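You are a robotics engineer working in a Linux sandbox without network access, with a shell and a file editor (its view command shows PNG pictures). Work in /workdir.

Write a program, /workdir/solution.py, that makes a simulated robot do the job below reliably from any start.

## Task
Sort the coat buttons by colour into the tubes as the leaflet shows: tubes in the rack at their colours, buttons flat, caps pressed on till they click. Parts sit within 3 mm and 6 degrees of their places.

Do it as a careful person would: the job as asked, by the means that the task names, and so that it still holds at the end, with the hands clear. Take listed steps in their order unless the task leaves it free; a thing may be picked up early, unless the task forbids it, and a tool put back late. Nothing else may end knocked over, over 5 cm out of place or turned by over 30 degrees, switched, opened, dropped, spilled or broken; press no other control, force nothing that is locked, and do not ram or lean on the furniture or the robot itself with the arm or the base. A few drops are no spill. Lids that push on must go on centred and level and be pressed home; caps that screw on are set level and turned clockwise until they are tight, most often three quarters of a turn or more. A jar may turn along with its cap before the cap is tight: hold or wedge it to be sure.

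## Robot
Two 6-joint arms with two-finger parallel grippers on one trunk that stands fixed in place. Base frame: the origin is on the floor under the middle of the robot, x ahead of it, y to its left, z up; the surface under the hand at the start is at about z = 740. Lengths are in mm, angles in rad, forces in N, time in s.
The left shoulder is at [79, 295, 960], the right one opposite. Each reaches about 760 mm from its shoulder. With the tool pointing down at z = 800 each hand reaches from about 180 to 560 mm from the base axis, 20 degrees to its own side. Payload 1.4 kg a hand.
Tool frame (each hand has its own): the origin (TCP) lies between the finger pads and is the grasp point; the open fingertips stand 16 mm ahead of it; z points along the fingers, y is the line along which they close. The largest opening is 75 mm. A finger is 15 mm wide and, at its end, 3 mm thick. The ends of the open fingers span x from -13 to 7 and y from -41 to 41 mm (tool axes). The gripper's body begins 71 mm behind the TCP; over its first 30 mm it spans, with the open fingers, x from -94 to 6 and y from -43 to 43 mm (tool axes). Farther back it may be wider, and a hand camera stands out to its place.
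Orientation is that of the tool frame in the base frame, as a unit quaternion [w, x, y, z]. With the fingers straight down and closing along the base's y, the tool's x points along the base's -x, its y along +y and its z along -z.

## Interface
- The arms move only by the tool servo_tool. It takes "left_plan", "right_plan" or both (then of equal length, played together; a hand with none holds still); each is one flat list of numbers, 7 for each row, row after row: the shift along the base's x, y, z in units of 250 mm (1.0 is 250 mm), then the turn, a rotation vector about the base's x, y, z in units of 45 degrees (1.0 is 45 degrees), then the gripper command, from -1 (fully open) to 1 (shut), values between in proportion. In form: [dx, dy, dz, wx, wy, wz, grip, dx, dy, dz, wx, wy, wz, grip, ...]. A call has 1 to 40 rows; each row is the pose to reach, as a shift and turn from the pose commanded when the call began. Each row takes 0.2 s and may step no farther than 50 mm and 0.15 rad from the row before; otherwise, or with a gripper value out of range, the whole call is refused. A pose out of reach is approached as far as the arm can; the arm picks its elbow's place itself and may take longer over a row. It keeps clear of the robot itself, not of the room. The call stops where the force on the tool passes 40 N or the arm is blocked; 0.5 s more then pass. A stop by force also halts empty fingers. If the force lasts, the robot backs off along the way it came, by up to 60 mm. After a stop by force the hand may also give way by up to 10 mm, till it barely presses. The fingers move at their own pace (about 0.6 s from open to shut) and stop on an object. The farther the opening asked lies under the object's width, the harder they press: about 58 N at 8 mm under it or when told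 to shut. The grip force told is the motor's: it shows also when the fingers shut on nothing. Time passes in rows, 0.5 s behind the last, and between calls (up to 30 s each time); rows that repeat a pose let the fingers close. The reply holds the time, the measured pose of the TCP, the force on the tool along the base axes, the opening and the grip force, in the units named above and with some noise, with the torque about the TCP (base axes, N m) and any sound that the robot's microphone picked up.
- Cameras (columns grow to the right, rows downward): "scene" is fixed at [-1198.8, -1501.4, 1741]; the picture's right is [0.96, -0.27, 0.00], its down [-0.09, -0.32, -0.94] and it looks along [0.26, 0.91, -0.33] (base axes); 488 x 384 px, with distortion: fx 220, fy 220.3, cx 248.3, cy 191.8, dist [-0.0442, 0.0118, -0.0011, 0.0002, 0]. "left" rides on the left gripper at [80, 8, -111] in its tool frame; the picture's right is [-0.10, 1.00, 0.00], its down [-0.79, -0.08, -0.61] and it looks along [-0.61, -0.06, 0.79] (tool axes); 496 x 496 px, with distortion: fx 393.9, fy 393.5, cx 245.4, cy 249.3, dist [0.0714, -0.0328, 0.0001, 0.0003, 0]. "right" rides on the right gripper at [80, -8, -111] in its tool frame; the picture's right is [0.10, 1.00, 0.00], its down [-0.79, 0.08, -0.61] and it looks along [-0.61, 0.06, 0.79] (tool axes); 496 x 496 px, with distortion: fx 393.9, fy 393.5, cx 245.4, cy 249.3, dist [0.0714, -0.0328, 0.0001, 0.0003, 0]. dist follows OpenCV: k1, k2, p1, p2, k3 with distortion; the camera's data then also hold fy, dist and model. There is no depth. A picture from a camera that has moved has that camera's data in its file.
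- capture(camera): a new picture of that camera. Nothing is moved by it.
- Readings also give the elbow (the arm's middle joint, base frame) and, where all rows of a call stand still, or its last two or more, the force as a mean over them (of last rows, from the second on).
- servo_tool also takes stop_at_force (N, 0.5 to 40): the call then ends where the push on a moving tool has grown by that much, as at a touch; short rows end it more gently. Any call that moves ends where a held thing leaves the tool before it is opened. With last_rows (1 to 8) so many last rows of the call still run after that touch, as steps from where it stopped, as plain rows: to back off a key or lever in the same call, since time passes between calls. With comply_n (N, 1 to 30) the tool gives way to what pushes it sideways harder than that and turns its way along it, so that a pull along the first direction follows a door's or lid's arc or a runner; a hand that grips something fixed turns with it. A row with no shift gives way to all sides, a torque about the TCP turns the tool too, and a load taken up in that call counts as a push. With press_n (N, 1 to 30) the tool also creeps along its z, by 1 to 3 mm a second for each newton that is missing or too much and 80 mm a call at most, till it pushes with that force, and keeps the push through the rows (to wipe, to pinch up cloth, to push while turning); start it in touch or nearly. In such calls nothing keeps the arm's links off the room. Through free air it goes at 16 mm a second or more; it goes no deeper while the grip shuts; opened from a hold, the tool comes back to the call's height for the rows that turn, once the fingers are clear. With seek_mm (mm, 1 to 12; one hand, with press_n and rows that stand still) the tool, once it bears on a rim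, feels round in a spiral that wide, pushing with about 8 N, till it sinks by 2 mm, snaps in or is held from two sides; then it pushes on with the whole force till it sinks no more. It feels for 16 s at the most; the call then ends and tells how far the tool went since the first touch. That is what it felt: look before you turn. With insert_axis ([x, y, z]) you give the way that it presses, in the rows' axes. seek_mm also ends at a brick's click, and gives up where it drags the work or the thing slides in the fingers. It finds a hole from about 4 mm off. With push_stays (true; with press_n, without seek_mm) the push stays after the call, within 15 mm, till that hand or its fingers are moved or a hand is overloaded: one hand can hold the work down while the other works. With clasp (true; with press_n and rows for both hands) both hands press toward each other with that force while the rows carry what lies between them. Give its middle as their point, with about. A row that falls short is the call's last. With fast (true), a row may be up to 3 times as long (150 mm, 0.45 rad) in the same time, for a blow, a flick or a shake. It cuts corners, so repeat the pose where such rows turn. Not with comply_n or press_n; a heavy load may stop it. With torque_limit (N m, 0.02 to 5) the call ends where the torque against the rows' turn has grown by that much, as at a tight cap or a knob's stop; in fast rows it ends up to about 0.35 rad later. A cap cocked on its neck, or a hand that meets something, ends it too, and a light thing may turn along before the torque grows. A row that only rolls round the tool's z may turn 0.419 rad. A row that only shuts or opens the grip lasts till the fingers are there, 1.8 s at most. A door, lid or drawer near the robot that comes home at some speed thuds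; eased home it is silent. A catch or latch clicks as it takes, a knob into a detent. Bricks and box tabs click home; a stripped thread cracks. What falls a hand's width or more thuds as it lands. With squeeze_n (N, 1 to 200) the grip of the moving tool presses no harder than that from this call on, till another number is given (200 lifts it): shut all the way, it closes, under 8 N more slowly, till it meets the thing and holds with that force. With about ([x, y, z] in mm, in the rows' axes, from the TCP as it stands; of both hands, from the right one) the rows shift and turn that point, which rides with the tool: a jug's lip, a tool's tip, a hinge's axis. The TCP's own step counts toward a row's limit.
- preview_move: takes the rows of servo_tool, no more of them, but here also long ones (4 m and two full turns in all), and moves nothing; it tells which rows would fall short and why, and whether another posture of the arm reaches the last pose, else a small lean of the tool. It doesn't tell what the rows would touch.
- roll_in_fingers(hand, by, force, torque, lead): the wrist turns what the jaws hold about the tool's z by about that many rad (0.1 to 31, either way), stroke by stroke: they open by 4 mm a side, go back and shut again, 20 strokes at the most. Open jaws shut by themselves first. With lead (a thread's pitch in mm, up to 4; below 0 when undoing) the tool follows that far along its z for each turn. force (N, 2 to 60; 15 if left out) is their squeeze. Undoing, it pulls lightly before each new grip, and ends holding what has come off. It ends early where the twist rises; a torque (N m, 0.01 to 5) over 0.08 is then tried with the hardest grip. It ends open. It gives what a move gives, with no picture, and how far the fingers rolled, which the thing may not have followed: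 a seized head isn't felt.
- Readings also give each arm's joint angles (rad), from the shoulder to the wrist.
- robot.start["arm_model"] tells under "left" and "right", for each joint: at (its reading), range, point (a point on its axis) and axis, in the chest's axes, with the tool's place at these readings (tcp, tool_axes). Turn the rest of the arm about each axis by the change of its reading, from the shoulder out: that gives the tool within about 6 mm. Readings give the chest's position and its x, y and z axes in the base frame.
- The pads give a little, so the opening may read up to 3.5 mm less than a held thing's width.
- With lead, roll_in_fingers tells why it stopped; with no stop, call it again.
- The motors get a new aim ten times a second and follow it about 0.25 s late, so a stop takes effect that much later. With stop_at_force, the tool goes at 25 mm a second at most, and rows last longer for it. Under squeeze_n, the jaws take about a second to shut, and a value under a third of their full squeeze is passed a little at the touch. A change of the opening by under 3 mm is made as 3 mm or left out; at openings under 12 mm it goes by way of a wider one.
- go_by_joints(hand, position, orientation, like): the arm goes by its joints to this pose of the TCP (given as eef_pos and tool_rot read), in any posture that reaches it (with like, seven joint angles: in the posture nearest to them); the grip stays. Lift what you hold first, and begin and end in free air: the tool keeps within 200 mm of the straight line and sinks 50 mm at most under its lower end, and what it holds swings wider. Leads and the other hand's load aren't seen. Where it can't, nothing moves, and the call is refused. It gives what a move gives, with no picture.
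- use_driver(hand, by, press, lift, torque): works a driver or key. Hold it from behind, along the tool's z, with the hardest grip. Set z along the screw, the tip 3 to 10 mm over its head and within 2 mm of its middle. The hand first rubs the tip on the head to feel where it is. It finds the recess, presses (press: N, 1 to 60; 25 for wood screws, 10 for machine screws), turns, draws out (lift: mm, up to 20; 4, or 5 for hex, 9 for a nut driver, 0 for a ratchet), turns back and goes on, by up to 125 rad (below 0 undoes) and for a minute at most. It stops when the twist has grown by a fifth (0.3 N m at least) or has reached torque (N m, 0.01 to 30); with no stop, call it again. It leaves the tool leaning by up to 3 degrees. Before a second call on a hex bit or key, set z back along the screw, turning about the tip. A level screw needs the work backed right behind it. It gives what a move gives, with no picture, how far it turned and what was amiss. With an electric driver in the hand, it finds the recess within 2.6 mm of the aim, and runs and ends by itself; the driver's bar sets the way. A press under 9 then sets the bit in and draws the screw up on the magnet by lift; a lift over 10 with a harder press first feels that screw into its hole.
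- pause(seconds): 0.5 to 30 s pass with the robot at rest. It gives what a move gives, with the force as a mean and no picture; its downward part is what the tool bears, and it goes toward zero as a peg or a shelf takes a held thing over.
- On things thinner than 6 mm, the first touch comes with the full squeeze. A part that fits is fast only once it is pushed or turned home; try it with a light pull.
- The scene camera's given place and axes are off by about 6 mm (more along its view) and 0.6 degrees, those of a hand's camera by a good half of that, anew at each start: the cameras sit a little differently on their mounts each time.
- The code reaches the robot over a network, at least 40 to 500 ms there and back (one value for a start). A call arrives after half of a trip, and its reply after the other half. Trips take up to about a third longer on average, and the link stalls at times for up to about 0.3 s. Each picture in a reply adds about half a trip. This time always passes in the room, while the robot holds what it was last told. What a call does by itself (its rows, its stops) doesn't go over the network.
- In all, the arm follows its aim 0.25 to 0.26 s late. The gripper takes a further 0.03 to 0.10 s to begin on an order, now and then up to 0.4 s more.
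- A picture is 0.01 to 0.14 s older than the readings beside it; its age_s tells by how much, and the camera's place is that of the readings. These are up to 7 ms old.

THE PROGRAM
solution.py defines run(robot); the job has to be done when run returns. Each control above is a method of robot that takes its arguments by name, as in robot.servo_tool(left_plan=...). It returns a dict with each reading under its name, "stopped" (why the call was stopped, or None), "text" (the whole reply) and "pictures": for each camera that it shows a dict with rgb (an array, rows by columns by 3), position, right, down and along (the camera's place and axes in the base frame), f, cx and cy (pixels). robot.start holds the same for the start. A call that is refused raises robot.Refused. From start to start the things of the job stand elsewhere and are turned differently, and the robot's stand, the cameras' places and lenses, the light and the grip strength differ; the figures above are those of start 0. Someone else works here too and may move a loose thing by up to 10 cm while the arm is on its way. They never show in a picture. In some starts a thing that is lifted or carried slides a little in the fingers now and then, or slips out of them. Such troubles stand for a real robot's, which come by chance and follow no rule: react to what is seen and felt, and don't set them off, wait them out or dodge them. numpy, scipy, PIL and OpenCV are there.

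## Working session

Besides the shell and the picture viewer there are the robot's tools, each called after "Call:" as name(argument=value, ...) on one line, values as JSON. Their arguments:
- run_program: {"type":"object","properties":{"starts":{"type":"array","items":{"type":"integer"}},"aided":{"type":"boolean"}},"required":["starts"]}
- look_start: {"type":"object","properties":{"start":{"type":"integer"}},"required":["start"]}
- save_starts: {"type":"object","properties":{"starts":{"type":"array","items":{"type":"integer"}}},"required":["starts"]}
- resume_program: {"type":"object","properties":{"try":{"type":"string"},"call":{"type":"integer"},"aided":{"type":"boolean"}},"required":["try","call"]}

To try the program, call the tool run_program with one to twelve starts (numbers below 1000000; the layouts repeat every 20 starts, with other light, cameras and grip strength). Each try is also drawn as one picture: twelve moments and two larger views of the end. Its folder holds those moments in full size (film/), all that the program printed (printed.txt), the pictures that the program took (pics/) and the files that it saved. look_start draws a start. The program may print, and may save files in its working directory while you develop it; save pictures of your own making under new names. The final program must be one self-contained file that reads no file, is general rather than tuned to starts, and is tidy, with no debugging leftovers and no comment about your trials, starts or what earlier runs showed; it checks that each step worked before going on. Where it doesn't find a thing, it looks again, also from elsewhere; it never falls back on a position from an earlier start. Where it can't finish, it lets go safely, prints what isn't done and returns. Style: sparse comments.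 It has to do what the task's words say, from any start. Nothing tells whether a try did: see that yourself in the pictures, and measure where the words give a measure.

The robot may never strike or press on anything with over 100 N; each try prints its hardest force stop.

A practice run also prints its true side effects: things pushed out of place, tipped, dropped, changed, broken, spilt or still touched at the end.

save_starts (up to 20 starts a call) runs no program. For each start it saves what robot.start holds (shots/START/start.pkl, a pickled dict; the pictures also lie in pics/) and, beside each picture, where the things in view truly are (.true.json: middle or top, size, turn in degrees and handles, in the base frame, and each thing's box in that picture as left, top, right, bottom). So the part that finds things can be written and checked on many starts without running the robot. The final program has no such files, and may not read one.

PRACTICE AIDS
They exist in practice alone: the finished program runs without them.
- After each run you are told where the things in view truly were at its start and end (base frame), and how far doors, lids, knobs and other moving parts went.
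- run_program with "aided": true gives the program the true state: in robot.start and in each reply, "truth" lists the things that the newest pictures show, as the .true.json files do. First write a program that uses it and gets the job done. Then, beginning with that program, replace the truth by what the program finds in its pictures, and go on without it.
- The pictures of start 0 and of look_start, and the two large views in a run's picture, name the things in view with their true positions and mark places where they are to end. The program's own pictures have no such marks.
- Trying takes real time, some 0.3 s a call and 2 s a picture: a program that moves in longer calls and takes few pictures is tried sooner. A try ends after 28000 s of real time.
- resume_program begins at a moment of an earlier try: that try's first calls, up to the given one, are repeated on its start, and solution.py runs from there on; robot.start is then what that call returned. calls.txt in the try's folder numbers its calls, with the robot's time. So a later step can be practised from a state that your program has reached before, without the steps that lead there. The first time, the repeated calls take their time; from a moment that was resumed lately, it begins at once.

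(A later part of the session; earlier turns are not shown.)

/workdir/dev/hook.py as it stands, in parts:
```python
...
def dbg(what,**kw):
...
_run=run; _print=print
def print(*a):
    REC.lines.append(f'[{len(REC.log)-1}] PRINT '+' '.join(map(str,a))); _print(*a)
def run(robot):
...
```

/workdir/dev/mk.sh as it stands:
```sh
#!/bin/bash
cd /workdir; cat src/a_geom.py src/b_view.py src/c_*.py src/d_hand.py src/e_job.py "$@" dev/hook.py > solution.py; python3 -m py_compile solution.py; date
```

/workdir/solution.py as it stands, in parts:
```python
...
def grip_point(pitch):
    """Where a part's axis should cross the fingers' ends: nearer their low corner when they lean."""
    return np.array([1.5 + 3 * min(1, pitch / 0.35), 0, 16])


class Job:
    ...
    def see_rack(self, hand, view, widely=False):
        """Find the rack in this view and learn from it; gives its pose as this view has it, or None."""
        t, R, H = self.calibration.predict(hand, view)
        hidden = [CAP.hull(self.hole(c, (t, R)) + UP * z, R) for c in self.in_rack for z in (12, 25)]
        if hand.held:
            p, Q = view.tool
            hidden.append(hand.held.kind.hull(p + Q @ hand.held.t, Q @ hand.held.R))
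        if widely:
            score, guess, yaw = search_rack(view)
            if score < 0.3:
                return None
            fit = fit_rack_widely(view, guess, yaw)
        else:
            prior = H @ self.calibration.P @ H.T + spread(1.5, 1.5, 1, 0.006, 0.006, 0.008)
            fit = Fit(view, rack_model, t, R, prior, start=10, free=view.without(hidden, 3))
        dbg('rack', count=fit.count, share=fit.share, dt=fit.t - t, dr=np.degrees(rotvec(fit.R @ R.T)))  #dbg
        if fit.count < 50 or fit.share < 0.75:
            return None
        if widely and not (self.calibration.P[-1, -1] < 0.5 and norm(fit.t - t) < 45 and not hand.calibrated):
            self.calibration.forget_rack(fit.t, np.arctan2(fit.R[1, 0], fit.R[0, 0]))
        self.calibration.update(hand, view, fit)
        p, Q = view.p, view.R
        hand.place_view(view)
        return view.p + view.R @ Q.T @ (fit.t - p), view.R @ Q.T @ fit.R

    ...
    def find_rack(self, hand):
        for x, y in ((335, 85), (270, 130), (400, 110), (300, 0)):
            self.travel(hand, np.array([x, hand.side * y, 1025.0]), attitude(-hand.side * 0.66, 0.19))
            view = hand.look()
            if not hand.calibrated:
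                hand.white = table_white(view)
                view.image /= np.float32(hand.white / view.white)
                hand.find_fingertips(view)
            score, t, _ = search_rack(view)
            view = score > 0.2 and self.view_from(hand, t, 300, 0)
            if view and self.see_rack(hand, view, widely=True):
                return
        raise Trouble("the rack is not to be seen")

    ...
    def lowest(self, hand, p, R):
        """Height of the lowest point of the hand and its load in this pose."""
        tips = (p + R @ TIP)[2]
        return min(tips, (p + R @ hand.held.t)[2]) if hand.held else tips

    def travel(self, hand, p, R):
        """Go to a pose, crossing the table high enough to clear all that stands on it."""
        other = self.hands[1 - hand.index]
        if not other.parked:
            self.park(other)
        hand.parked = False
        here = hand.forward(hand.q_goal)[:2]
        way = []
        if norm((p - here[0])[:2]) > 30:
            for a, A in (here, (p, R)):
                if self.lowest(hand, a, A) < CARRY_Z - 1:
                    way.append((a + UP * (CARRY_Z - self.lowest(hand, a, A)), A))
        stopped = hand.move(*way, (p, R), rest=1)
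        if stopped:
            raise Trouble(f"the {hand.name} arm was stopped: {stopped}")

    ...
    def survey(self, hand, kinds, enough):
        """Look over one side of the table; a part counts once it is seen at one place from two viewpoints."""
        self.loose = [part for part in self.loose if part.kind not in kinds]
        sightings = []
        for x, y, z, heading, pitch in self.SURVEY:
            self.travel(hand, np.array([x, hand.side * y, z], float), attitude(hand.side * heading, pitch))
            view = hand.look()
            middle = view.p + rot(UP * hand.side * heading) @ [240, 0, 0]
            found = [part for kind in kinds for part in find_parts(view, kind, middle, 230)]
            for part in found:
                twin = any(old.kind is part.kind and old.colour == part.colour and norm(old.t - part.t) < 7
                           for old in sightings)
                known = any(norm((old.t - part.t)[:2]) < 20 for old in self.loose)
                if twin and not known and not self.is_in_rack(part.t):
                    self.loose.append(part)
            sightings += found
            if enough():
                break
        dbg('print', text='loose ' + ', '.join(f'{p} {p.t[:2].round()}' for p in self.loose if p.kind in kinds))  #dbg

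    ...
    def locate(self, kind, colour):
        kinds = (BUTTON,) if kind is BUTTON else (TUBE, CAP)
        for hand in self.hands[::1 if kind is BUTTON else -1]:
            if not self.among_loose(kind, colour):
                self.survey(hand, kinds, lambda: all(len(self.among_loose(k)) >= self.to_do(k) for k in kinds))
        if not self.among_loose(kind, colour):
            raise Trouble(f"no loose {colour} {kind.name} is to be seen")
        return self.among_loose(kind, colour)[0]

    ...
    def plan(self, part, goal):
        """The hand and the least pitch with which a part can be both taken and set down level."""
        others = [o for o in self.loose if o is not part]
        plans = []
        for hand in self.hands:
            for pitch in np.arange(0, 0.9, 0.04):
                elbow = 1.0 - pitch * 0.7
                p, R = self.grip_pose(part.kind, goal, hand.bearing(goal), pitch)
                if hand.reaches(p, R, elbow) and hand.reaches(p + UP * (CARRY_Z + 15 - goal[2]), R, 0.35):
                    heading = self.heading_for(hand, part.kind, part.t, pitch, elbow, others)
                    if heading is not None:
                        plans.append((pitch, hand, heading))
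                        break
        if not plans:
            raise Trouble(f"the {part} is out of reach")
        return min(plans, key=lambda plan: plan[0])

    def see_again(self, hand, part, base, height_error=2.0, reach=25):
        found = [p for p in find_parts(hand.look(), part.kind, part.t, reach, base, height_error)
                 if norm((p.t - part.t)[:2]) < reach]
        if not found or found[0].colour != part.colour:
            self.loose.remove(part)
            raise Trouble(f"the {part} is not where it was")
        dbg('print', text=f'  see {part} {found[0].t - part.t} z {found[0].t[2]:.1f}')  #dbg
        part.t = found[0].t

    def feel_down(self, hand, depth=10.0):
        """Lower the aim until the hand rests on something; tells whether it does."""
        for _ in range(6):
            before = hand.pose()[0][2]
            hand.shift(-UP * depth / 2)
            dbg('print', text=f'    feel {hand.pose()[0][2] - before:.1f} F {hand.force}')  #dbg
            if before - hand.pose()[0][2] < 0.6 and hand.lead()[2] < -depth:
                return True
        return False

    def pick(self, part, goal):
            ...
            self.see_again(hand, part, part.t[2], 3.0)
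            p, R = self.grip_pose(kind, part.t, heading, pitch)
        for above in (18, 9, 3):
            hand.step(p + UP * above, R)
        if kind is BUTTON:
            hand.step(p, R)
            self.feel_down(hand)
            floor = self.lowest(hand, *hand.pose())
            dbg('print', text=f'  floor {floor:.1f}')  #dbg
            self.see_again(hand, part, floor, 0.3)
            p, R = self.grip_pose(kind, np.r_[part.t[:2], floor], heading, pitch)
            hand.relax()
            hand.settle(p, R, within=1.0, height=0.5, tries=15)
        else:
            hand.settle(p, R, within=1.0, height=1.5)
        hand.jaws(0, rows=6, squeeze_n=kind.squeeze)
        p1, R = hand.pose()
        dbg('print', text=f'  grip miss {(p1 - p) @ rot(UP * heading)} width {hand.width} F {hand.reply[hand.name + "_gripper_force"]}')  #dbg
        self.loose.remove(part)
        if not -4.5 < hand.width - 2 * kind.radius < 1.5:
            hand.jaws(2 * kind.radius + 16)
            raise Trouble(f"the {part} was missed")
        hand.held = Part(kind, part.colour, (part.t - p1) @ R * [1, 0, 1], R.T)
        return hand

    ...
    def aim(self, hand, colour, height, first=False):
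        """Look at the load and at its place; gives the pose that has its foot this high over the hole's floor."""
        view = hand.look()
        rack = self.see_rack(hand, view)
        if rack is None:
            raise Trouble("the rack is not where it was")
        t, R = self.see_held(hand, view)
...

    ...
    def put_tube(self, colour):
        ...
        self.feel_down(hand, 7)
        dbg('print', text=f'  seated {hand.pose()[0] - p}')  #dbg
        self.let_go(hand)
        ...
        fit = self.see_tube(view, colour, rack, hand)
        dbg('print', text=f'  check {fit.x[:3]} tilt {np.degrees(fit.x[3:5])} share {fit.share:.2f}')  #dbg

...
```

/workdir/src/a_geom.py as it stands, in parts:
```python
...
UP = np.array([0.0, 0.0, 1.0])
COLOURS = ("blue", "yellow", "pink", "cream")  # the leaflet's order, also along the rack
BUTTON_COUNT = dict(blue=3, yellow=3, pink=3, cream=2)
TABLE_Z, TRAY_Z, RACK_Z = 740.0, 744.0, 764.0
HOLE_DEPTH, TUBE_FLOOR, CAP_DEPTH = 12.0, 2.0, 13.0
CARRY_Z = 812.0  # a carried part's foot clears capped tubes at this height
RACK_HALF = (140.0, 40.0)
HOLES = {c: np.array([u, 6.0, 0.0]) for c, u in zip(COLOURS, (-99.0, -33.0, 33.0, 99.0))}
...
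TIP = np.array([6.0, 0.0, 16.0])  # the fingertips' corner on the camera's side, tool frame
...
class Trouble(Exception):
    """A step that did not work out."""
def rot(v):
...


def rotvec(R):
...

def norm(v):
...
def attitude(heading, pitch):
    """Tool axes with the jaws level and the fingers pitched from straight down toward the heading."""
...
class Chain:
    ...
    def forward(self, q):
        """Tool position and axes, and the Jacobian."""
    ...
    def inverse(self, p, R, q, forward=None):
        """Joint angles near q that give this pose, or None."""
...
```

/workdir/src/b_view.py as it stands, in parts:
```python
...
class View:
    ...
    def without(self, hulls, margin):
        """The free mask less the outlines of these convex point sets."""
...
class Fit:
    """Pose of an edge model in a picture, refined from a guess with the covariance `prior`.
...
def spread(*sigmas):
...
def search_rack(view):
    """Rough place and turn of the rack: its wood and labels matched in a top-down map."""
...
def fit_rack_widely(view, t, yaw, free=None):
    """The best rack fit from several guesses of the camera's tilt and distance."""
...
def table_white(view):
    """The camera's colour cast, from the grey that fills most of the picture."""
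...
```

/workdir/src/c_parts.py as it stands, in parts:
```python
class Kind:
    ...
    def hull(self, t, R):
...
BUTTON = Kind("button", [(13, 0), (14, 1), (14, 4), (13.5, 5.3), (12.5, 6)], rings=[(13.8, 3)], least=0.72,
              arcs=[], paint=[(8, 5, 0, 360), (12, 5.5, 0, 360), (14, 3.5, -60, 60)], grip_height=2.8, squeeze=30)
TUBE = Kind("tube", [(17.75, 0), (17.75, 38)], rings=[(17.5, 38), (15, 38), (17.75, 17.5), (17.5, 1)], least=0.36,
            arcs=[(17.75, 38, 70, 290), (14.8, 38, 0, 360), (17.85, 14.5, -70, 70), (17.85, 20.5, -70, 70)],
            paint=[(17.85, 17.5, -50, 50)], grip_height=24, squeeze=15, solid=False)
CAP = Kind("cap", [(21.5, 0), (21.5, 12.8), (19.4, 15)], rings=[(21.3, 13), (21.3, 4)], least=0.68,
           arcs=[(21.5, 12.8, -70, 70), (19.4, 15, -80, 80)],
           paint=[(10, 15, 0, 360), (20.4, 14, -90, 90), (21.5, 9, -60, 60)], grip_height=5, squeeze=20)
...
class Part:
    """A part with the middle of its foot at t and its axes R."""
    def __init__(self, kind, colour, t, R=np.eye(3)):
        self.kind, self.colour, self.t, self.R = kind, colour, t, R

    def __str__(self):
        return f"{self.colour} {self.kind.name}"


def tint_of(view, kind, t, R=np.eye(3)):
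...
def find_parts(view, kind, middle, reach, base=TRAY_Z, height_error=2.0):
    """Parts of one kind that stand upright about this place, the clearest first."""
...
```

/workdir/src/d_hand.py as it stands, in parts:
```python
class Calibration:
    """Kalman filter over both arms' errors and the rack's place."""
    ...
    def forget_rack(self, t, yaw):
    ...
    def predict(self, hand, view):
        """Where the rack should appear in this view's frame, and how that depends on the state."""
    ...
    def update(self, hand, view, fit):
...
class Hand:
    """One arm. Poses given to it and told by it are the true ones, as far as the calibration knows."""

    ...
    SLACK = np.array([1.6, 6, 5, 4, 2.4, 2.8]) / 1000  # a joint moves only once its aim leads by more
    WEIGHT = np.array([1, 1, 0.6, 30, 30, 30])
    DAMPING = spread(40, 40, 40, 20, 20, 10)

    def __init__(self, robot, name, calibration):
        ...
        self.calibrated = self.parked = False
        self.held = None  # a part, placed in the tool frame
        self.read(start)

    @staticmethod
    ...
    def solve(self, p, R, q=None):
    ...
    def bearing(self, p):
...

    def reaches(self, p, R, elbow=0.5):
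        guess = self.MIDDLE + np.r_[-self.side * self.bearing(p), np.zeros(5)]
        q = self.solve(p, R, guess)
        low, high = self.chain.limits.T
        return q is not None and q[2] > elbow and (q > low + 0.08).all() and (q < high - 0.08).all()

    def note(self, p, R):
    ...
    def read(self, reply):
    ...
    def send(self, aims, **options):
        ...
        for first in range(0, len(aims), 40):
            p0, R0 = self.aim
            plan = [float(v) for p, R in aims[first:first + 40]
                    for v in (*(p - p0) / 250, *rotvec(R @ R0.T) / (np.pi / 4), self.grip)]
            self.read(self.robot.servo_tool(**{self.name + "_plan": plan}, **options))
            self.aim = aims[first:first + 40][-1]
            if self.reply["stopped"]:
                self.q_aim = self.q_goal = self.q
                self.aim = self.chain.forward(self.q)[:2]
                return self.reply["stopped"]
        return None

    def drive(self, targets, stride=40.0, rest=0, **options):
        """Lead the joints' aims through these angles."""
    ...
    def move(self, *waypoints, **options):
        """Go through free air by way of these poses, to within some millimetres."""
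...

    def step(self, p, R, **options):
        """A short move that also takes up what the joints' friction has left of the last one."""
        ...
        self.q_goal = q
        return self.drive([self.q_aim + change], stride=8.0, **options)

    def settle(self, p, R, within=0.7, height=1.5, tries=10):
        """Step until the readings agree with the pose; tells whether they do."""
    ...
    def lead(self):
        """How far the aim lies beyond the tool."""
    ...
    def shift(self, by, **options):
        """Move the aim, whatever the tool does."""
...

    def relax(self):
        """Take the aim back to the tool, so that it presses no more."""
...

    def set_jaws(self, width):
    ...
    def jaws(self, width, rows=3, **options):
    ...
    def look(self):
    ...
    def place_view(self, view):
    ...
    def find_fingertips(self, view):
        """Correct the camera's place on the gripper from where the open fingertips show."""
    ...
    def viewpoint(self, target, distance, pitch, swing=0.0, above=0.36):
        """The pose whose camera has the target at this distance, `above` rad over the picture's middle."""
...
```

```bash
cd /workdir && python3 - <<'E'
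import re
def sub(path, old, new):
    s=open(path).read(); assert s.count(old)==1,(path,old,s.count(old)); open(path,'w').write(s.replace(old,new))
sub('src/a_geom.py','CARRY_Z = 812.0  # a carried part\'s foot clears capped tubes at this height','CARRY_Z = 835.0  # aimed at this height, a load clears capped tubes though the arm sags')
D='src/d_hand.py'
sub(D,'''    def reaches(self, p, R, elbow=0.5):
        guess = self.MIDDLE + np.r_[-self.side * self.bearing(p), np.zeros(5)]
        q = self.solve(p, R, guess)
        low, high = self.chain.limits.T
        return q is not None and q[2] > elbow and (q > low + 0.08).all() and (q < high - 0.08).all()
''','''    def posture(self, p, R, elbow=0.5):
        """Joint angles for this pose with room to spare, or None."""
        q = self.solve(p, R, self.MIDDLE + np.r_[-self.side * self.bearing(p), np.zeros(5)])
        low, high = self.chain.limits.T
        if q is None or q[2] < elbow or (q < low + 0.08).any() or (q > high - 0.08).any():
            return None
        p, R, _ = self.chain.forward(q)
        eye = p + R @ self.told_mount[0]
        return q if eye[0] > 212 or eye[2] > 885 else None  # else the camera meets the shoulders' bar

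    def rows(self, aims):
        p0, R0 = self.aim
        plan = [float(v) for p, R in aims for v in (*(p - p0) / 250, *rotvec(R @ R0.T) / (np.pi / 4), self.grip)]
        return {self.name + "_plan": plan}

    def can_follow(self, postures):
        """Whether the robot would let the arm through these postures."""
        try:
            reply = self.robot.preview_move(**self.rows([self.chain.forward(q)[:2] for q in postures]))
        except self.robot.Refused:
            return False
        dbg('print', text='    preview ' + reply['text'][:150]) if 'fall short' in reply['text'] else None  #dbg
        return not any("fall short" in key for key in reply)
''')
sub(D,'''            p0, R0 = self.aim
            plan = [float(v) for p, R in aims[first:first + 40]
                    for v in (*(p - p0) / 250, *rotvec(R @ R0.T) / (np.pi / 4), self.grip)]
            self.read(self.robot.servo_tool(**{self.name + "_plan": plan}, **options))
            self.aim = aims[first:first + 40][-1]
            if self.reply["stopped"]:
                self.q_aim = self.q_goal = self.q
                self.aim = self.chain.forward(self.q)[:2]
                return self.reply["stopped"]
        return None
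''','''            self.read(self.robot.servo_tool(**self.rows(aims[first:first + 40]), **options))
            self.aim = aims[first:first + 40][-1]
            stopped = self.reply["stopped"]
            if stopped or any("out of reach" in key for key in self.reply):
                dbg('print', text='OUT ' + str([v for k, v in self.reply.items() if 'out of reach' in k]))  #dbg
                self.take_aim_anew(known=bool(stopped))
                return stopped or "out of reach"
        return None

    def take_aim_anew(self, known):
        """Rows count from the robot's aim: a stop leaves that at the tool, a refused pose anywhere near."""
        self.q_aim = self.q_goal = self.q
        self.aim = self.chain.forward(self.q)[:2]
        if not known:
            p, R = self.aim[0] + [4, 0, 8], self.aim[1]
            x, y, z, w = Rotation.from_matrix(R).as_quat()
            try:
                self.read(self.robot.go_by_joints(hand=self.name, position=list(p), orientation=[w, x, y, z],
                                                  like=list(self.reply[self.name + "_joint angles"])))
            except self.robot.Refused:
                return
            q = None if self.reply["stopped"] else self.chain.inverse(p, R, self.q)
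            self.q_aim = self.q_goal = self.q if q is None else q
            self.aim = self.chain.forward(self.q_aim)[:2]
''')
sub(D,'''    def relax(self):''','''    def push_posture(self, q, newtons):
        """The joints' aims with which the fingertips, resting where q has them, press straight down."""
        p, R, J = self.chain.forward(q)
        lever = J[:3] + np.cross(J[3:].T, R @ TIP).T
        return q - newtons * lever[2] / self.STIFFNESS

    def relax(self):''')
sub(D,'''    WEIGHT = ''','''    STIFFNESS = np.array([80, 80, 80, 10, 10, 10]) * 1000.0  # N mm / rad
    WEIGHT = ''')
E
cat > src/e_job.py <<'E'


def grip_point(pitch):
    """Where a part's axis should cross the fingers' ends: nearer their low corner when they lean."""
    return np.array([1.5 + 3 * min(1, pitch / 0.35), 0, 16])


def grip_pose(t, heading, pitch):
    """The pose that has the fingers' ends about the point t."""
    R = attitude(heading, pitch)
    return t - R @ grip_point(pitch), R


class Job:
    SURVEY = [(250, 300, 985, 0, 0), (310, 250, 1020, 0, 0.15), (300, 350, 1020, 0, 0.13), (410, 300, 1020, 0, 0.2),
              (235, 220, 985, -0.2, 0), (400, 190, 1020, -0.2, 0.2), (420, 390, 1000, 0, 0.2),
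              (300, 110, 1000, -0.6, 0.1), (400, 70, 1000, -0.5, 0.2), (250, 430, 985, 0.4, 0)]
    SWINGS = (0, 0.3, -0.3, 0.6, -0.6, 0.9, -0.9, 1.2, -1.2)

    def __init__(self, robot):
        self.calibration = Calibration()
        self.left, self.right = self.hands = [Hand(robot, name, self.calibration) for name in ("left", "right")]
        self.loose = []
        self.in_rack = {}  # colour: how many buttons its tube holds
        self.capped = set()

    # The rack

    def hole(self, colour, rack=None):
        t, R = rack or self.calibration.rack()
        return t + R @ HOLES[colour] - UP * HOLE_DEPTH

    def load_hulls(self, hand, view):
        p, R = view.tool
        return [hand.held.kind.hull(p + R @ hand.held.t, R @ hand.held.R)] if hand.held else []

    def see_rack(self, hand, view, widely=False):
        """Find the rack in this view and learn from it; gives its pose as this view has it, or None."""
        t, R, H = self.calibration.predict(hand, view)
        if widely:
            score, guess, yaw = search_rack(view)
            if score < 0.3:
                return None
            fit = fit_rack_widely(view, guess, yaw, view.without(self.load_hulls(hand, view), 5))
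        else:
            hidden = [CAP.hull(self.hole(c, (t, R)) + UP * z, R) for c in self.in_rack for z in (12, 25)]
            prior = H @ self.calibration.P @ H.T + spread(1.5, 1.5, 1, 0.006, 0.006, 0.008)
            fit = Fit(view, rack_model, t, R, prior, start=10, free=view.without(hidden + self.load_hulls(hand, view), 3))
        dbg('rack', count=fit.count, share=fit.share, dt=fit.t - t, dr=np.degrees(rotvec(fit.R @ R.T)))  #dbg
        if fit.count < 40 or fit.share < 0.65:
            return None
        if widely and not (self.calibration.P[-1, -1] < 0.5 and norm(fit.t - t) < 45 and not hand.calibrated):
            self.calibration.forget_rack(fit.t, np.arctan2(fit.R[1, 0], fit.R[0, 0]))
        self.calibration.update(hand, view, fit)
        p, Q = view.p, view.R
        hand.place_view(view)
        return view.p + view.R @ Q.T @ (fit.t - p), view.R @ Q.T @ fit.R

    def view_from(self, hand, target, distance, pitch, swing=0.0):
        for more in np.arange(0, 0.7, 0.06):
            p, R = hand.viewpoint(target, distance, pitch + more, swing)
            if hand.posture(p, R) is not None:
                self.travel(hand, p, R)
                return hand.look()
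        return None

    def find_rack(self, hand):
        for x, y in ((335, 85), (270, 130), (400, 110), (300, 0)):
            self.travel(hand, np.array([x, hand.side * y, 1025.0]), attitude(-hand.side * 0.66, 0.19))
            view = hand.look()
            if not hand.calibrated:
                hand.white = table_white(view)
                view.image /= np.float32(hand.white / view.white)
                hand.find_fingertips(view)
            score, t, _ = search_rack(view)
            view = score > 0.2 and self.view_from(hand, t, 300, 0)
            if view and self.see_rack(hand, view, widely=True):
                return
        raise Trouble("the rack is not to be seen")

    def calibrate(self, hand):
        self.find_rack(hand)
        for distance, pitch, swing in ((250, 0.5, 0), (240, 0.15, 0.7), (240, 0.15, -0.7), (190, 0.3, 0)):
            view = self.view_from(hand, self.calibration.rack()[0], distance, pitch, swing)
            if view:
                hand.find_fingertips(view)
                if not self.see_rack(hand, view):
                    self.find_rack(hand)
        hand.calibrated = True

    # Moving about

    def lowest(self, hand, p, R):
        """Height of the lowest point of the hand and its load in this pose."""
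        tips = (p + R @ TIP)[2]
        return min(tips, (p + R @ hand.held.t)[2]) if hand.held else tips

    def raised(self, hand, p, R):
        return p + UP * max(0, CARRY_Z - self.lowest(hand, p, R)), R

    def go(self, hand, *waypoints):
        stopped = hand.move(*waypoints, rest=1)
        if stopped:
            raise Trouble(f"the {hand.name} arm was stopped: {stopped}")

    def lift(self, hand):
        p, R = hand.forward(hand.q_goal)[:2]
        if self.lowest(hand, p, R) < CARRY_Z - 8:
            self.go(hand, self.raised(hand, p, R))

    def travel(self, hand, p, R):
        """Go to a pose, crossing the table high enough to clear all that stands on it."""
        other = self.hands[1 - hand.index]
        if not other.parked:
            self.park(other)
        hand.parked = False
        self.lift(hand)
        self.go(hand, self.raised(hand, p, R))
        if self.lowest(hand, p, R) < CARRY_Z - 1:
            hand.step(p, R, stride=20.0)

    def park(self, hand):
        self.lift(hand)
        self.go(hand, (np.array([250.0, hand.side * 330, 980]), attitude(0, 0)))
        hand.parked = True

    # Loose parts

    def survey(self, hand, kinds, enough):
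        """Look over one side of the table; a part counts once it is seen at one place from two viewpoints."""
        self.loose = [part for part in self.loose if part.kind not in kinds]
        sightings = []
        for x, y, z, heading, pitch in self.SURVEY:
            self.travel(hand, np.array([x, hand.side * y, z], float), attitude(hand.side * heading, pitch))
            view = hand.look()
            middle = view.p + rot(UP * hand.side * heading) @ [240, 0, 0]
            found = [part for kind in kinds for part in find_parts(view, kind, middle, 230)]
            for part in found:
                twins = [old for old in sightings
                         if old.kind is part.kind and old.may_be(part.colour) and norm(old.t - part.t) < 7]
                known = any(norm((old.t - part.t)[:2]) < 20 for old in self.loose)
                if twins and not known and not self.is_in_rack(part.t):
                    part.colour = "yellow" if any(old.colour == "yellow" for old in twins) else part.colour
                    self.loose.append(part)
            sightings += found
            if enough():
                break
        dbg('print', text='loose ' + ', '.join(f'{p} {p.t[:2].round()}' for p in self.loose if p.kind in kinds))  #dbg

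    def is_in_rack(self, t):
        origin, R = self.calibration.rack()
        return (np.abs((t - origin) @ R)[:2] < np.array(RACK_HALF) + 5).all()

    def among_loose(self, kind, colour=None):
        parts = [part for part in self.loose if part.kind is kind and (colour is None or part.may_be(colour))]
        return sorted(parts, key=lambda part: part.colour != colour)

    def to_do(self, kind):
        if kind is BUTTON:
            return sum(BUTTON_COUNT.values()) - sum(self.in_rack.values())
        return len(COLOURS) - len(self.in_rack if kind is TUBE else self.capped)

    def locate(self, kind, colour):
        kinds = (BUTTON,) if kind is BUTTON else (TUBE, CAP)
        for hand in self.hands[::1 if kind is BUTTON else -1]:
            if not self.among_loose(kind, colour):
                self.survey(hand, kinds, lambda: all(len(self.among_loose(k)) >= self.to_do(k) for k in kinds))
        if not self.among_loose(kind, colour):
            raise Trouble(f"no loose {colour} {kind.name} is to be seen")
        return self.among_loose(kind, colour)[0]

    # Taking a part

    def approaches(self, hand, t, pitch, below=15.0):
        """Headings in which the fingers can come down to the point t, each with its postures on the way."""
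        for swing in self.SWINGS:
            heading = hand.bearing(t) + swing
            p, R = grip_pose(t, heading, pitch)
            low = hand.posture(p - UP * below, R, 1.0 - 0.7 * pitch + 0.3 * abs(swing))
            high = low is not None and hand.posture(p + UP * (CARRY_Z + 25 - t[2]), R, 0.35)
            if low is not None and high is not None:
                yield heading, [high, low, high]

    def heading_to(self, hand, t, pitch, fits=lambda heading: True):
        return next((heading for heading, way in self.approaches(hand, t, pitch)
                     if fits(heading) and hand.can_follow(way)), None)

    def plan(self, part, goal):
        """The hand, the least pitch and the headings with which a part can be taken and set down level."""
        def room_for_fingers(heading):
            across = attitude(heading, 0)[:, 1] * (part.kind.radius + 9)
            return all(norm((part.t + side * across - other.t)[:2]) > other.kind.radius + 9
                       for side in (1, -1) for other in self.loose if other is not part)

        start, end = (t + UP * part.kind.grip_height for t in (part.t, goal))
        for pitch in np.arange(0, 0.9, 0.04):
            for hand in sorted(self.hands, key=lambda hand: norm(part.t - hand.chain.shoulder)):
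                if all(any(self.approaches(hand, t, pitch)) for t in (start, end)):
                    taking = self.heading_to(hand, start, pitch, room_for_fingers)
                    setting = None if taking is None else self.heading_to(hand, end, pitch)
                    if setting is not None:
                        return hand, pitch, taking, setting
        raise Trouble(f"the {part} is out of reach")

    def see_again(self, hand, part, base, height_error=2.0, reach=22):
        found = [p for p in find_parts(hand.look(), part.kind, part.t, reach, base, height_error)
                 if norm((p.t - part.t)[:2]) < reach]
        if not found:
            self.loose.remove(part)
            raise Trouble(f"the {part} is not where it was")
        dbg('print', text=f'  see {part} {found[0].t - part.t} z {found[0].t[2]:.1f}')  #dbg
        part.t = found[0].t
        return found[0].colour

    def feel_down(self, hand, depth=10.0):
        """Lower the aim until the hand rests on something; tells whether it does."""
        for _ in range(6):
            before = hand.pose()[0][2]
            if hand.shift(-UP * depth / 2):
                return False
            if before - hand.pose()[0][2] < 0.6 and hand.lead()[2] < -depth:
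                return True
        return False

    def pick(self, kind, colour, goal):
        part = self.locate(kind, colour)
        hand, pitch, heading, hand.heading = self.plan(part, goal)
        dbg('print', text=f'pick {part} {hand.name} pitch {np.degrees(pitch):.0f} swing {heading - hand.bearing(part.t):.1f} {hand.heading - hand.bearing(goal):.1f}')  #dbg

        def pose(height):
            return grip_pose(part.t + UP * height, heading, pitch)

        hand.set_jaws(2 * kind.radius + 16)
        self.travel(hand, *pose(dict(button=45, tube=62, cap=58)[kind.name]))
        part.colour, part.sure = self.see_again(hand, part, TRAY_Z, 3.0), True
        if part.colour != colour:
            raise Trouble(f"what seemed a {colour} {kind.name} is a {part}")
        if kind is not TUBE:
            hand.step(*pose(kind.height + 14))
            self.see_again(hand, part, part.t[2], 3.0)
        for above in (18, 9, 3)[kind is not TUBE:]:
            hand.step(*pose(kind.grip_height + above))
        if kind is BUTTON:
            hand.step(*pose(kind.grip_height))
            self.feel_down(hand)
            floor = self.lowest(hand, *hand.pose())
            dbg('print', text=f'  floor {floor:.1f}')  #dbg
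            self.see_again(hand, part, floor, 0.3)
            part.t[2] = floor
            hand.relax()
            hand.settle(*pose(kind.grip_height), within=1.2, height=0.5, tries=15)
        else:
            hand.settle(*pose(kind.grip_height), within=1.0, height=1.5)
        hand.jaws(0, rows=6, squeeze_n=kind.squeeze)
        p, R = hand.pose()
        dbg('print', text=f'  grip miss {(p - pose(kind.grip_height)[0]) @ rot(UP * heading)} width {hand.width} F {hand.reply[hand.name + "_gripper_force"]}')  #dbg
        self.loose.remove(part)
        if not -4.5 < hand.width - 2 * kind.radius < 1.5:
            hand.jaws(2 * kind.radius + 16)
            raise Trouble(f"the {part} was missed")
        hand.held = Part(kind, part.colour, (part.t - p) @ R * [1, 0, 1], R.T)
        return hand

    # Setting a part down

    def see_held(self, hand, view):
        held = hand.held
        p, R = view.tool
        prior = np.kron(np.eye(2), R) @ spread(1.5, 0.7, 1.0, 0.01, 0.03, 0.01) @ np.kron(np.eye(2), R).T
        fit = Fit(view, held.kind.edges, p + R @ held.t, R @ held.R, prior, start=5)
        dbg('print', text=f'  held {(fit.t - p) @ R - held.t} tilt {np.degrees(fit.x[3:] @ R)} share {fit.share:.2f} seen {fit.seen:.2f} w {hand.width}')  #dbg
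        return (fit.t - p) @ R, R.T @ fit.R

    def see_tube(self, hand, view, colour, rack):
        return Fit(view, TUBE.edges, self.hole(colour, rack), rack[1], spread(0.7, 0.7, 0.4, 0.01, 0.01, 0.001),
                   start=2.5, free=view.without(self.load_hulls(hand, view), 2))

    def carry_pose(self, hand, t):
        up = hand.held.R[:, 2]
        R = attitude(hand.heading, np.arctan2(-up[0], -up[2]))
        return t - R @ hand.held.t, R

    def aim(self, hand, colour, height, first=False):
        """Look at the load and at its place; gives the pose that has its foot this high over the hole's floor."""
        view = hand.look()
        rack = self.see_rack(hand, view)
        if rack is None:
            raise Trouble("the rack is not where it was")
        t, R = self.see_held(hand, view)
        if first:
            hand.held.t = t
        target = self.hole(colour, rack)
        if hand.held.kind is not TUBE:
            fit = self.see_tube(hand, view, colour, rack)
            dbg('print', text=f'  tube {fit.x[:3] @ rot(UP * hand.heading)} tilt {np.degrees(fit.x[3:5])} share {fit.share:.2f} seen {fit.seen:.2f}')  #dbg
            target = fit.t + fit.R[:, 2] * TUBE.height - UP * TUBE.height
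        p, R = self.carry_pose(hand, target + UP * height)
        dbg('print', text=f'  aim off {(hand.pose()[0] - p) @ rot(UP * hand.heading)}')  #dbg
        return p, R

    def bring(self, hand, colour, height):
        for _ in range(3):
            self.travel(hand, *self.carry_pose(hand, self.hole(colour) + UP * (TUBE.height + 25)))
            try:
                return self.aim(hand, colour, height, True)
            except Trouble:
                self.find_rack(hand)
        raise Trouble("the rack is not to be seen from close by")

    def let_go(self, hand):
        hand.jaws(2 * hand.held.kind.radius + 14, rows=3)
        hand.held = None
        hand.relax()

    def put_tube(self, colour):
        hand = self.pick(TUBE, colour, self.hole(colour))
        p, R = self.bring(hand, colour, 0)
        for above in (35, 22):
            hand.step(p + UP * above, R)
        p, R = self.aim(hand, colour, 0)
        hand.settle(p + UP * 16, R, within=0.8, height=2.5)
        for above in (11, 5, 0):
            hand.step(p + UP * above, R)
        self.feel_down(hand, 7)
        dbg('print', text=f'  seated {hand.pose()[0] - p}')  #dbg
        self.let_go(hand)
        self.in_rack[colour] = 0
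        hand.move((p + UP * 45, R))
        view = hand.look()
        rack = self.see_rack(hand, view)
        if rack:
            fit = self.see_tube(hand, view, colour, rack)
            dbg('print', text=f'  check {fit.x[:3]} tilt {np.degrees(fit.x[3:5])} share {fit.share:.2f}')  #dbg
        dbg('truth', near=self.hole(colour))  #dbg

    def put_button(self, colour):
        hand = self.pick(BUTTON, colour, self.hole(colour) + UP * TUBE.height)
        p, R = self.bring(hand, colour, TUBE.height)
        for above in (14, 7):
            hand.step(p + UP * above, R)
        hand.settle(p + UP * 4, R, within=1.0)
        p, R = self.aim(hand, colour, TUBE.height)
        ok = hand.settle(p + UP * 1.5, R, within=0.5, height=1.0, tries=15)
        for above in (0.5, -0.5, -1.5, -2.5, -3.5, -4.5):
            hand.step(p + UP * above, R)
            dbg('print', text=f'    down {(hand.pose()[0] - p) @ rot(UP * hand.heading)} lead {hand.lead()}')  #dbg
        p, R = self.aim(hand, colour, TUBE.height)
        dbg('truth', near=self.hole(colour))  #dbg
        self.let_go(hand)
        self.in_rack[colour] += 1
        hand.move((p + UP * 30, R))
        hand.look()
        dbg('truth', near=self.hole(colour))  #dbg

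    def put_cap(self, colour):
        hand = self.pick(CAP, colour, self.hole(colour) + UP * (TUBE.height - CAP_DEPTH))
        p, R = self.bring(hand, colour, TUBE.height)
        for above in (14, 7):
            hand.step(p + UP * above, R)
        p, R = self.aim(hand, colour, TUBE.height)
        hand.settle(p + UP * 2.5, R, within=0.7, height=1.2)
        for above in (0, -3, -6, -9):
            hand.step(p + UP * above, R)
            dbg('print', text=f'    down {(hand.pose()[0] - p) @ rot(UP * hand.heading)}')  #dbg
        self.feel_down(hand, 7)
        dbg('print', text=f'  set {(hand.pose()[0] - p) @ rot(UP * hand.heading)}')  #dbg
        self.let_go(hand)
        self.capped.add(colour)
        hand.move((p + UP * 30, R))
        hand.look()
        dbg('truth', near=self.hole(colour))  #dbg
        self.press_cap(colour)

    def press_cap(self, colour):
        top = self.hole(colour) + UP * (TUBE.height + 6)
        for pitch in np.arange(0, 0.9, 0.04):
            for hand in sorted(self.hands, key=lambda hand: norm(top - hand.chain.shoulder)):
                for heading, (high, low, _) in self.approaches(hand, top, pitch, 0):
                    if hand.can_follow([high, low, hand.push_posture(low, 40)]):
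                        return self.press(hand, colour, heading, pitch)
        raise Trouble(f"the {colour} cap is out of reach")

    def press(self, hand, colour, heading, pitch):
        dbg('print', text=f'press {colour} {hand.name} pitch {np.degrees(pitch):.0f} swing {heading - hand.bearing(self.hole(colour)):.1f}')  #dbg
        hand.set_jaws(50)
        self.travel(hand, *grip_pose(self.hole(colour) + UP * (TUBE.height + 30), heading, pitch))
        view = hand.look()
        rack = self.see_rack(hand, view)
        p, R = grip_pose(self.hole(colour, rack) + UP * (TUBE.height + 6), heading, pitch)
        hand.jaws(0, rows=5, squeeze_n=20)
        hand.step(p + UP * 12, R)
        hand.settle(p + UP * 5, R, within=1.2, height=2.5)
        hand.step(p, R)
        self.feel_down(hand, 7)
        q = hand.q
        dbg('print', text=f'  touch {(hand.pose()[0] - p) @ rot(UP * heading)}')  #dbg
        for newtons in (6, 10, 14, 18, 22, 26, 30, 34, 38):
            stopped = hand.drive([hand.push_posture(q, newtons)], stride=10.0)
            dbg('print', text=f'    {newtons} {(hand.pose()[0] - p) @ rot(UP * heading)} lead {hand.lead() @ rot(UP * heading)} F {hand.force @ rot(UP * heading)}')  #dbg
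            if stopped or "click" in hand.reply["text"]:
                break
        hand.relax()
        hand.set_jaws(50)
        hand.move((p + UP * 30, R))
        hand.look()
        dbg('truth', near=self.hole(colour))  #dbg

    def run(self):
        for hand in self.hands:
            self.park(hand)
        for hand in self.hands:
            self.calibrate(hand)
        steps = ([(self.put_tube, c) for c in COLOURS] + [(self.put_button, c) for c in COLOURS for _ in range(BUTTON_COUNT[c])]
                 + [(self.put_cap, c) for c in COLOURS])
        for step, colour in steps:
            for attempt in range(3):
                try:
                    step(colour)
                    break
                except Trouble as trouble:
                    print("TROUBLE", trouble)
                    if any(hand.held for hand in self.hands):
                        return
        for hand in self.hands:
            self.park(hand)


def run(robot):
    Job(robot).run()
E
python3 - <<'E'
def sub(path, old, new):
    s=open(path).read(); assert s.count(old)==1,(path,old,s.count(old)); open(path,'w').write(s.replace(old,new))
sub('/workdir/src/d_hand.py','def step(self, p, R, **options):','def step(self, p, R, stride=8.0):')
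sub('/workdir/src/d_hand.py','return self.drive([self.q_aim + change], stride=8.0, **options)','return self.drive([self.q_aim + change], stride)')
sub('/workdir/src/d_hand.py','''        self.held = None  # a part, placed in the tool frame
''','''        self.held = None  # a part, placed in the tool frame
        self.heading = 0.0  # in which that part is to be set down
''')
sub('/workdir/src/c_parts.py','''        self.kind, self.colour, self.t, self.R = kind, colour, t, R
''','''        self.kind, self.colour, self.t, self.R = kind, colour, t, R
        self.sure = False  # from afar, yellow and cream look alike

    def may_be(self, colour):
        return colour == self.colour or (not self.sure and {colour, self.colour} == {"yellow", "cream"})
''')
sub('/workdir/src/e_job.py','''        hand, pitch, heading, hand.heading = self.plan(part, goal)''','''        hand, pitch, heading, setting = self.plan(part, goal)
        hand.heading = setting''')
sub('/workdir/dev/hook.py',"def print(*a):\n    REC.lines.append(f'[{len(REC.log)-1}] PRINT '+' '.join(map(str,a))); _print(*a)","def print(*a):\n    REC.lines.append(f'[{len(REC.log)-1}] PRINT '+' '.join(map(str,a)))")
sub('/workdir/dev/hook.py',"""f"{t['name'][:12]} {t['centre']} tilt {t['tilt']}\"""","""f"{t['name'].split()[-1]} {' '.join(str(int(c)) for c in t['centre'])} t{t['tilt']}\"""")
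E
dev/mk.sh
```

```text
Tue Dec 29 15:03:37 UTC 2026
```

Call:
run_program(starts=[8,0,7], aided=true)

```text
start 8: the program ran to its end; ended at 1050 s after 1003 calls; force stops 1, the hardest at 220 N; side effects: none; picture: runs/014_start8/film.png
truly, at the start (base frame, mm): tube rack middle [345.0, 8.0, 752.0], turned 170.0 degrees; blue-banded tube middle [466.0, -173.0, 763.0], turned -82.0 degrees; coat button middle [323.0, 337.0, 747.0], turned -37.0 degrees; coat button middle [410.0, 282.0, 747.0], turned -88.0 degrees; yellow-banded tube middle [324.0, -194.0, 763.0], turned -82.0 degrees; coat button middle [443.0, 338.0, 747.0], turned -45.0 degrees; coat button middle [294.0, 282.0, 747.0], turned -50.0 degrees; coat button middle [382.0, 224.0, 747.0], turned -9.0 degrees; coat button middle [351.0, 283.0, 747.0], turned -45.0 degrees; coat button middle [435.0, 225.0, 747.0], turned -47.0 degrees; cream-banded tube middle [395.0, -184.0, 763.0], turned -82.0 degrees; coat button middle [385.0, 338.0, 747.0], turned -69.0 degrees; coat button middle [323.0, 224.0, 747.0], turned -91.0 degrees; tube cap middle [405.0, -254.0, 751.0], turned -82.0 degrees; tube cap middle [548.0, -233.0, 751.0], turned -82.0 degrees; tube cap middle [334.0, -264.0, 751.0], turned -82.0 degrees
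truly, at the end (base frame, mm): tube rack middle [341.0, 2.0, 752.0], turned 168.0 degrees; blue-banded tube middle [437.0, -24.0, 771.0], turned -64.0 degrees; coat button middle [436.0, -24.0, 771.0], turned -85.0 degrees; coat button middle [436.0, -25.0, 759.0], turned -130.0 degrees; coat button middle [436.0, -24.0, 765.0], turned -45.0 degrees; yellow-banded tube middle [372.0, -11.0, 771.0], turned -62.0 degrees; coat button middle [371.0, -12.0, 759.0], turned -123.0 degrees; coat button middle [371.0, -11.0, 771.0], turned -87.0 degrees; coat button middle [371.0, -11.0, 765.0], turned -31.0 degrees; pink-banded tube middle [308.0, 3.0, 771.0], turned -54.0 degrees; coat button middle [307.0, 2.0, 771.0], turned -148.0 degrees; coat button middle [307.0, 3.0, 765.0], turned -94.0 degrees; cream-banded tube middle [243.0, 17.0, 771.0], turned -34.0 degrees; coat button middle [242.0, 17.0, 765.0], turned -143.0 degrees; coat button middle [243.0, 16.0, 759.0], turned -127.0 degrees; tube cap middle [437.0, -24.0, 788.0], turned -51.0 degrees

start 0: the program ran to its end; ended at 889 s after 965 calls; force stops 0; side effects: none; picture: runs/014_start0/film.png
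truly, at the start (base frame, mm): tube rack middle [520.0, 23.0, 752.0], turned -86.0 degrees; coat button middle [419.0, 356.0, 747.0], turned -37.0 degrees; coat button middle [505.0, 300.0, 747.0], turned -88.0 degrees; coat button middle [359.0, 248.0, 747.0], turned -89.0 degrees; yellow-banded tube middle [374.0, -247.0, 763.0], turned -91.0 degrees; coat button middle [389.0, 301.0, 747.0], turned -50.0 degrees; coat button middle [477.0, 243.0, 747.0], turned -10.0 degrees; coat button middle [365.0, 359.0, 747.0], turned -36.0 degrees; coat button middle [446.0, 302.0, 747.0], turned -46.0 degrees; coat button middle [530.0, 243.0, 747.0], turned -47.0 degrees; cream-banded tube middle [446.0, -249.0, 763.0], turned -91.0 degrees; coat button middle [481.0, 357.0, 747.0], turned -70.0 degrees; coat button middle [418.0, 243.0, 747.0], turned -91.0 degrees; tube cap middle [444.0, -320.0, 751.0], turned -91.0 degrees; tube cap middle [588.0, -323.0, 751.0], turned -91.0 degrees; tube cap middle [372.0, -318.0, 751.0], turned -91.0 degrees
truly, at the end (base frame, mm): tube rack middle [522.0, 24.0, 752.0], turned -86.0 degrees; pink-banded tube middle [531.0, -8.0, 771.0], turned -63.0 degrees; coat button middle [530.0, -8.0, 759.0], turned -140.0 degrees; coat button middle [532.0, -8.0, 771.0], turned -73.0 degrees; cream-banded tube middle [534.0, -74.0, 771.0], turned -74.0 degrees; coat button middle [507.0, 360.0, 747.0], turned -71.0 degrees; tube cap middle [444.0, -320.0, 751.0], turned -91.0 degrees; tube cap middle [372.0, -318.0, 751.0], turned -91.0 degrees; tube cap middle [516.0, -321.0, 751.0], turned -91.0 degrees; coat button tray middle [473.0, 304.0, 746.0], turned -93.0 degrees; tube tray middle [481.0, -285.0, 746.0], turned -91.0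 degrees

start 7: the program ran to its end; ended at 1157 s after 1060 calls; force stops 0; side effects: none; picture: runs/014_start7/film.png
truly, at the start (base frame, mm): tube rack middle [359.0, 63.0, 752.0], turned 49.0 degrees; blue-banded tube middle [396.0, -165.0, 763.0], turned -91.0 degrees; coat button middle [348.0, 392.0, 747.0], turned -40.0 degrees; coat button middle [431.0, 332.0, 747.0], turned -91.0 degrees; coat button middle [283.0, 286.0, 747.0], turned -91.0 degrees; yellow-banded tube middle [252.0, -162.0, 763.0], turned -91.0 degrees; coat button middle [467.0, 387.0, 747.0], turned -48.0 degrees; coat button middle [316.0, 338.0, 747.0], turned -53.0 degrees; coat button middle [401.0, 276.0, 747.0], turned -12.0 degrees; pink-banded tube middle [468.0, -166.0, 763.0], turned -91.0 degrees; coat button middle [294.0, 397.0, 747.0], turned -38.0 degrees; coat button middle [373.0, 337.0, 747.0], turned -48.0 degrees; coat button middle [454.0, 274.0, 747.0], turned -50.0 degrees; cream-banded tube middle [324.0, -163.0, 763.0], turned -91.0 degrees; coat button middle [410.0, 390.0, 747.0], turned -72.0 degrees; coat button middle [342.0, 279.0, 747.0], turned -94.0 degrees
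truly, at the end (base frame, mm): tube rack middle [359.0, 63.0, 752.0], turned 49.0 degrees; pink-banded tube middle [375.0, 92.0, 771.0], turned -57.0 degrees; coat button middle [375.0, 93.0, 771.0], turned -111.0 degrees; coat button middle [374.0, 92.0, 759.0], turned -85.0 degrees; coat button middle [374.0, 92.0, 765.0], turned -82.0 degrees; cream-banded tube middle [419.0, 142.0, 771.0], turned -71.0 degrees; coat button middle [419.0, 143.0, 759.0], turned -109.0 degrees; coat button middle [419.0, 141.0, 765.0], turned -118.0 degrees; tube cap middle [288.0, -7.0, 788.0], turned -53.0 degrees; tube cap middle [332.0, 42.0, 788.0], turned -47.0 degrees; tube cap middle [395.0, -236.0, 751.0], turned -91.0 degrees; coat button tray middle [371.0, 333.0, 746.0], turned -95.0 degrees; tube tray middle [360.0, -200.0, 746.0], turned -91.0 degrees
```

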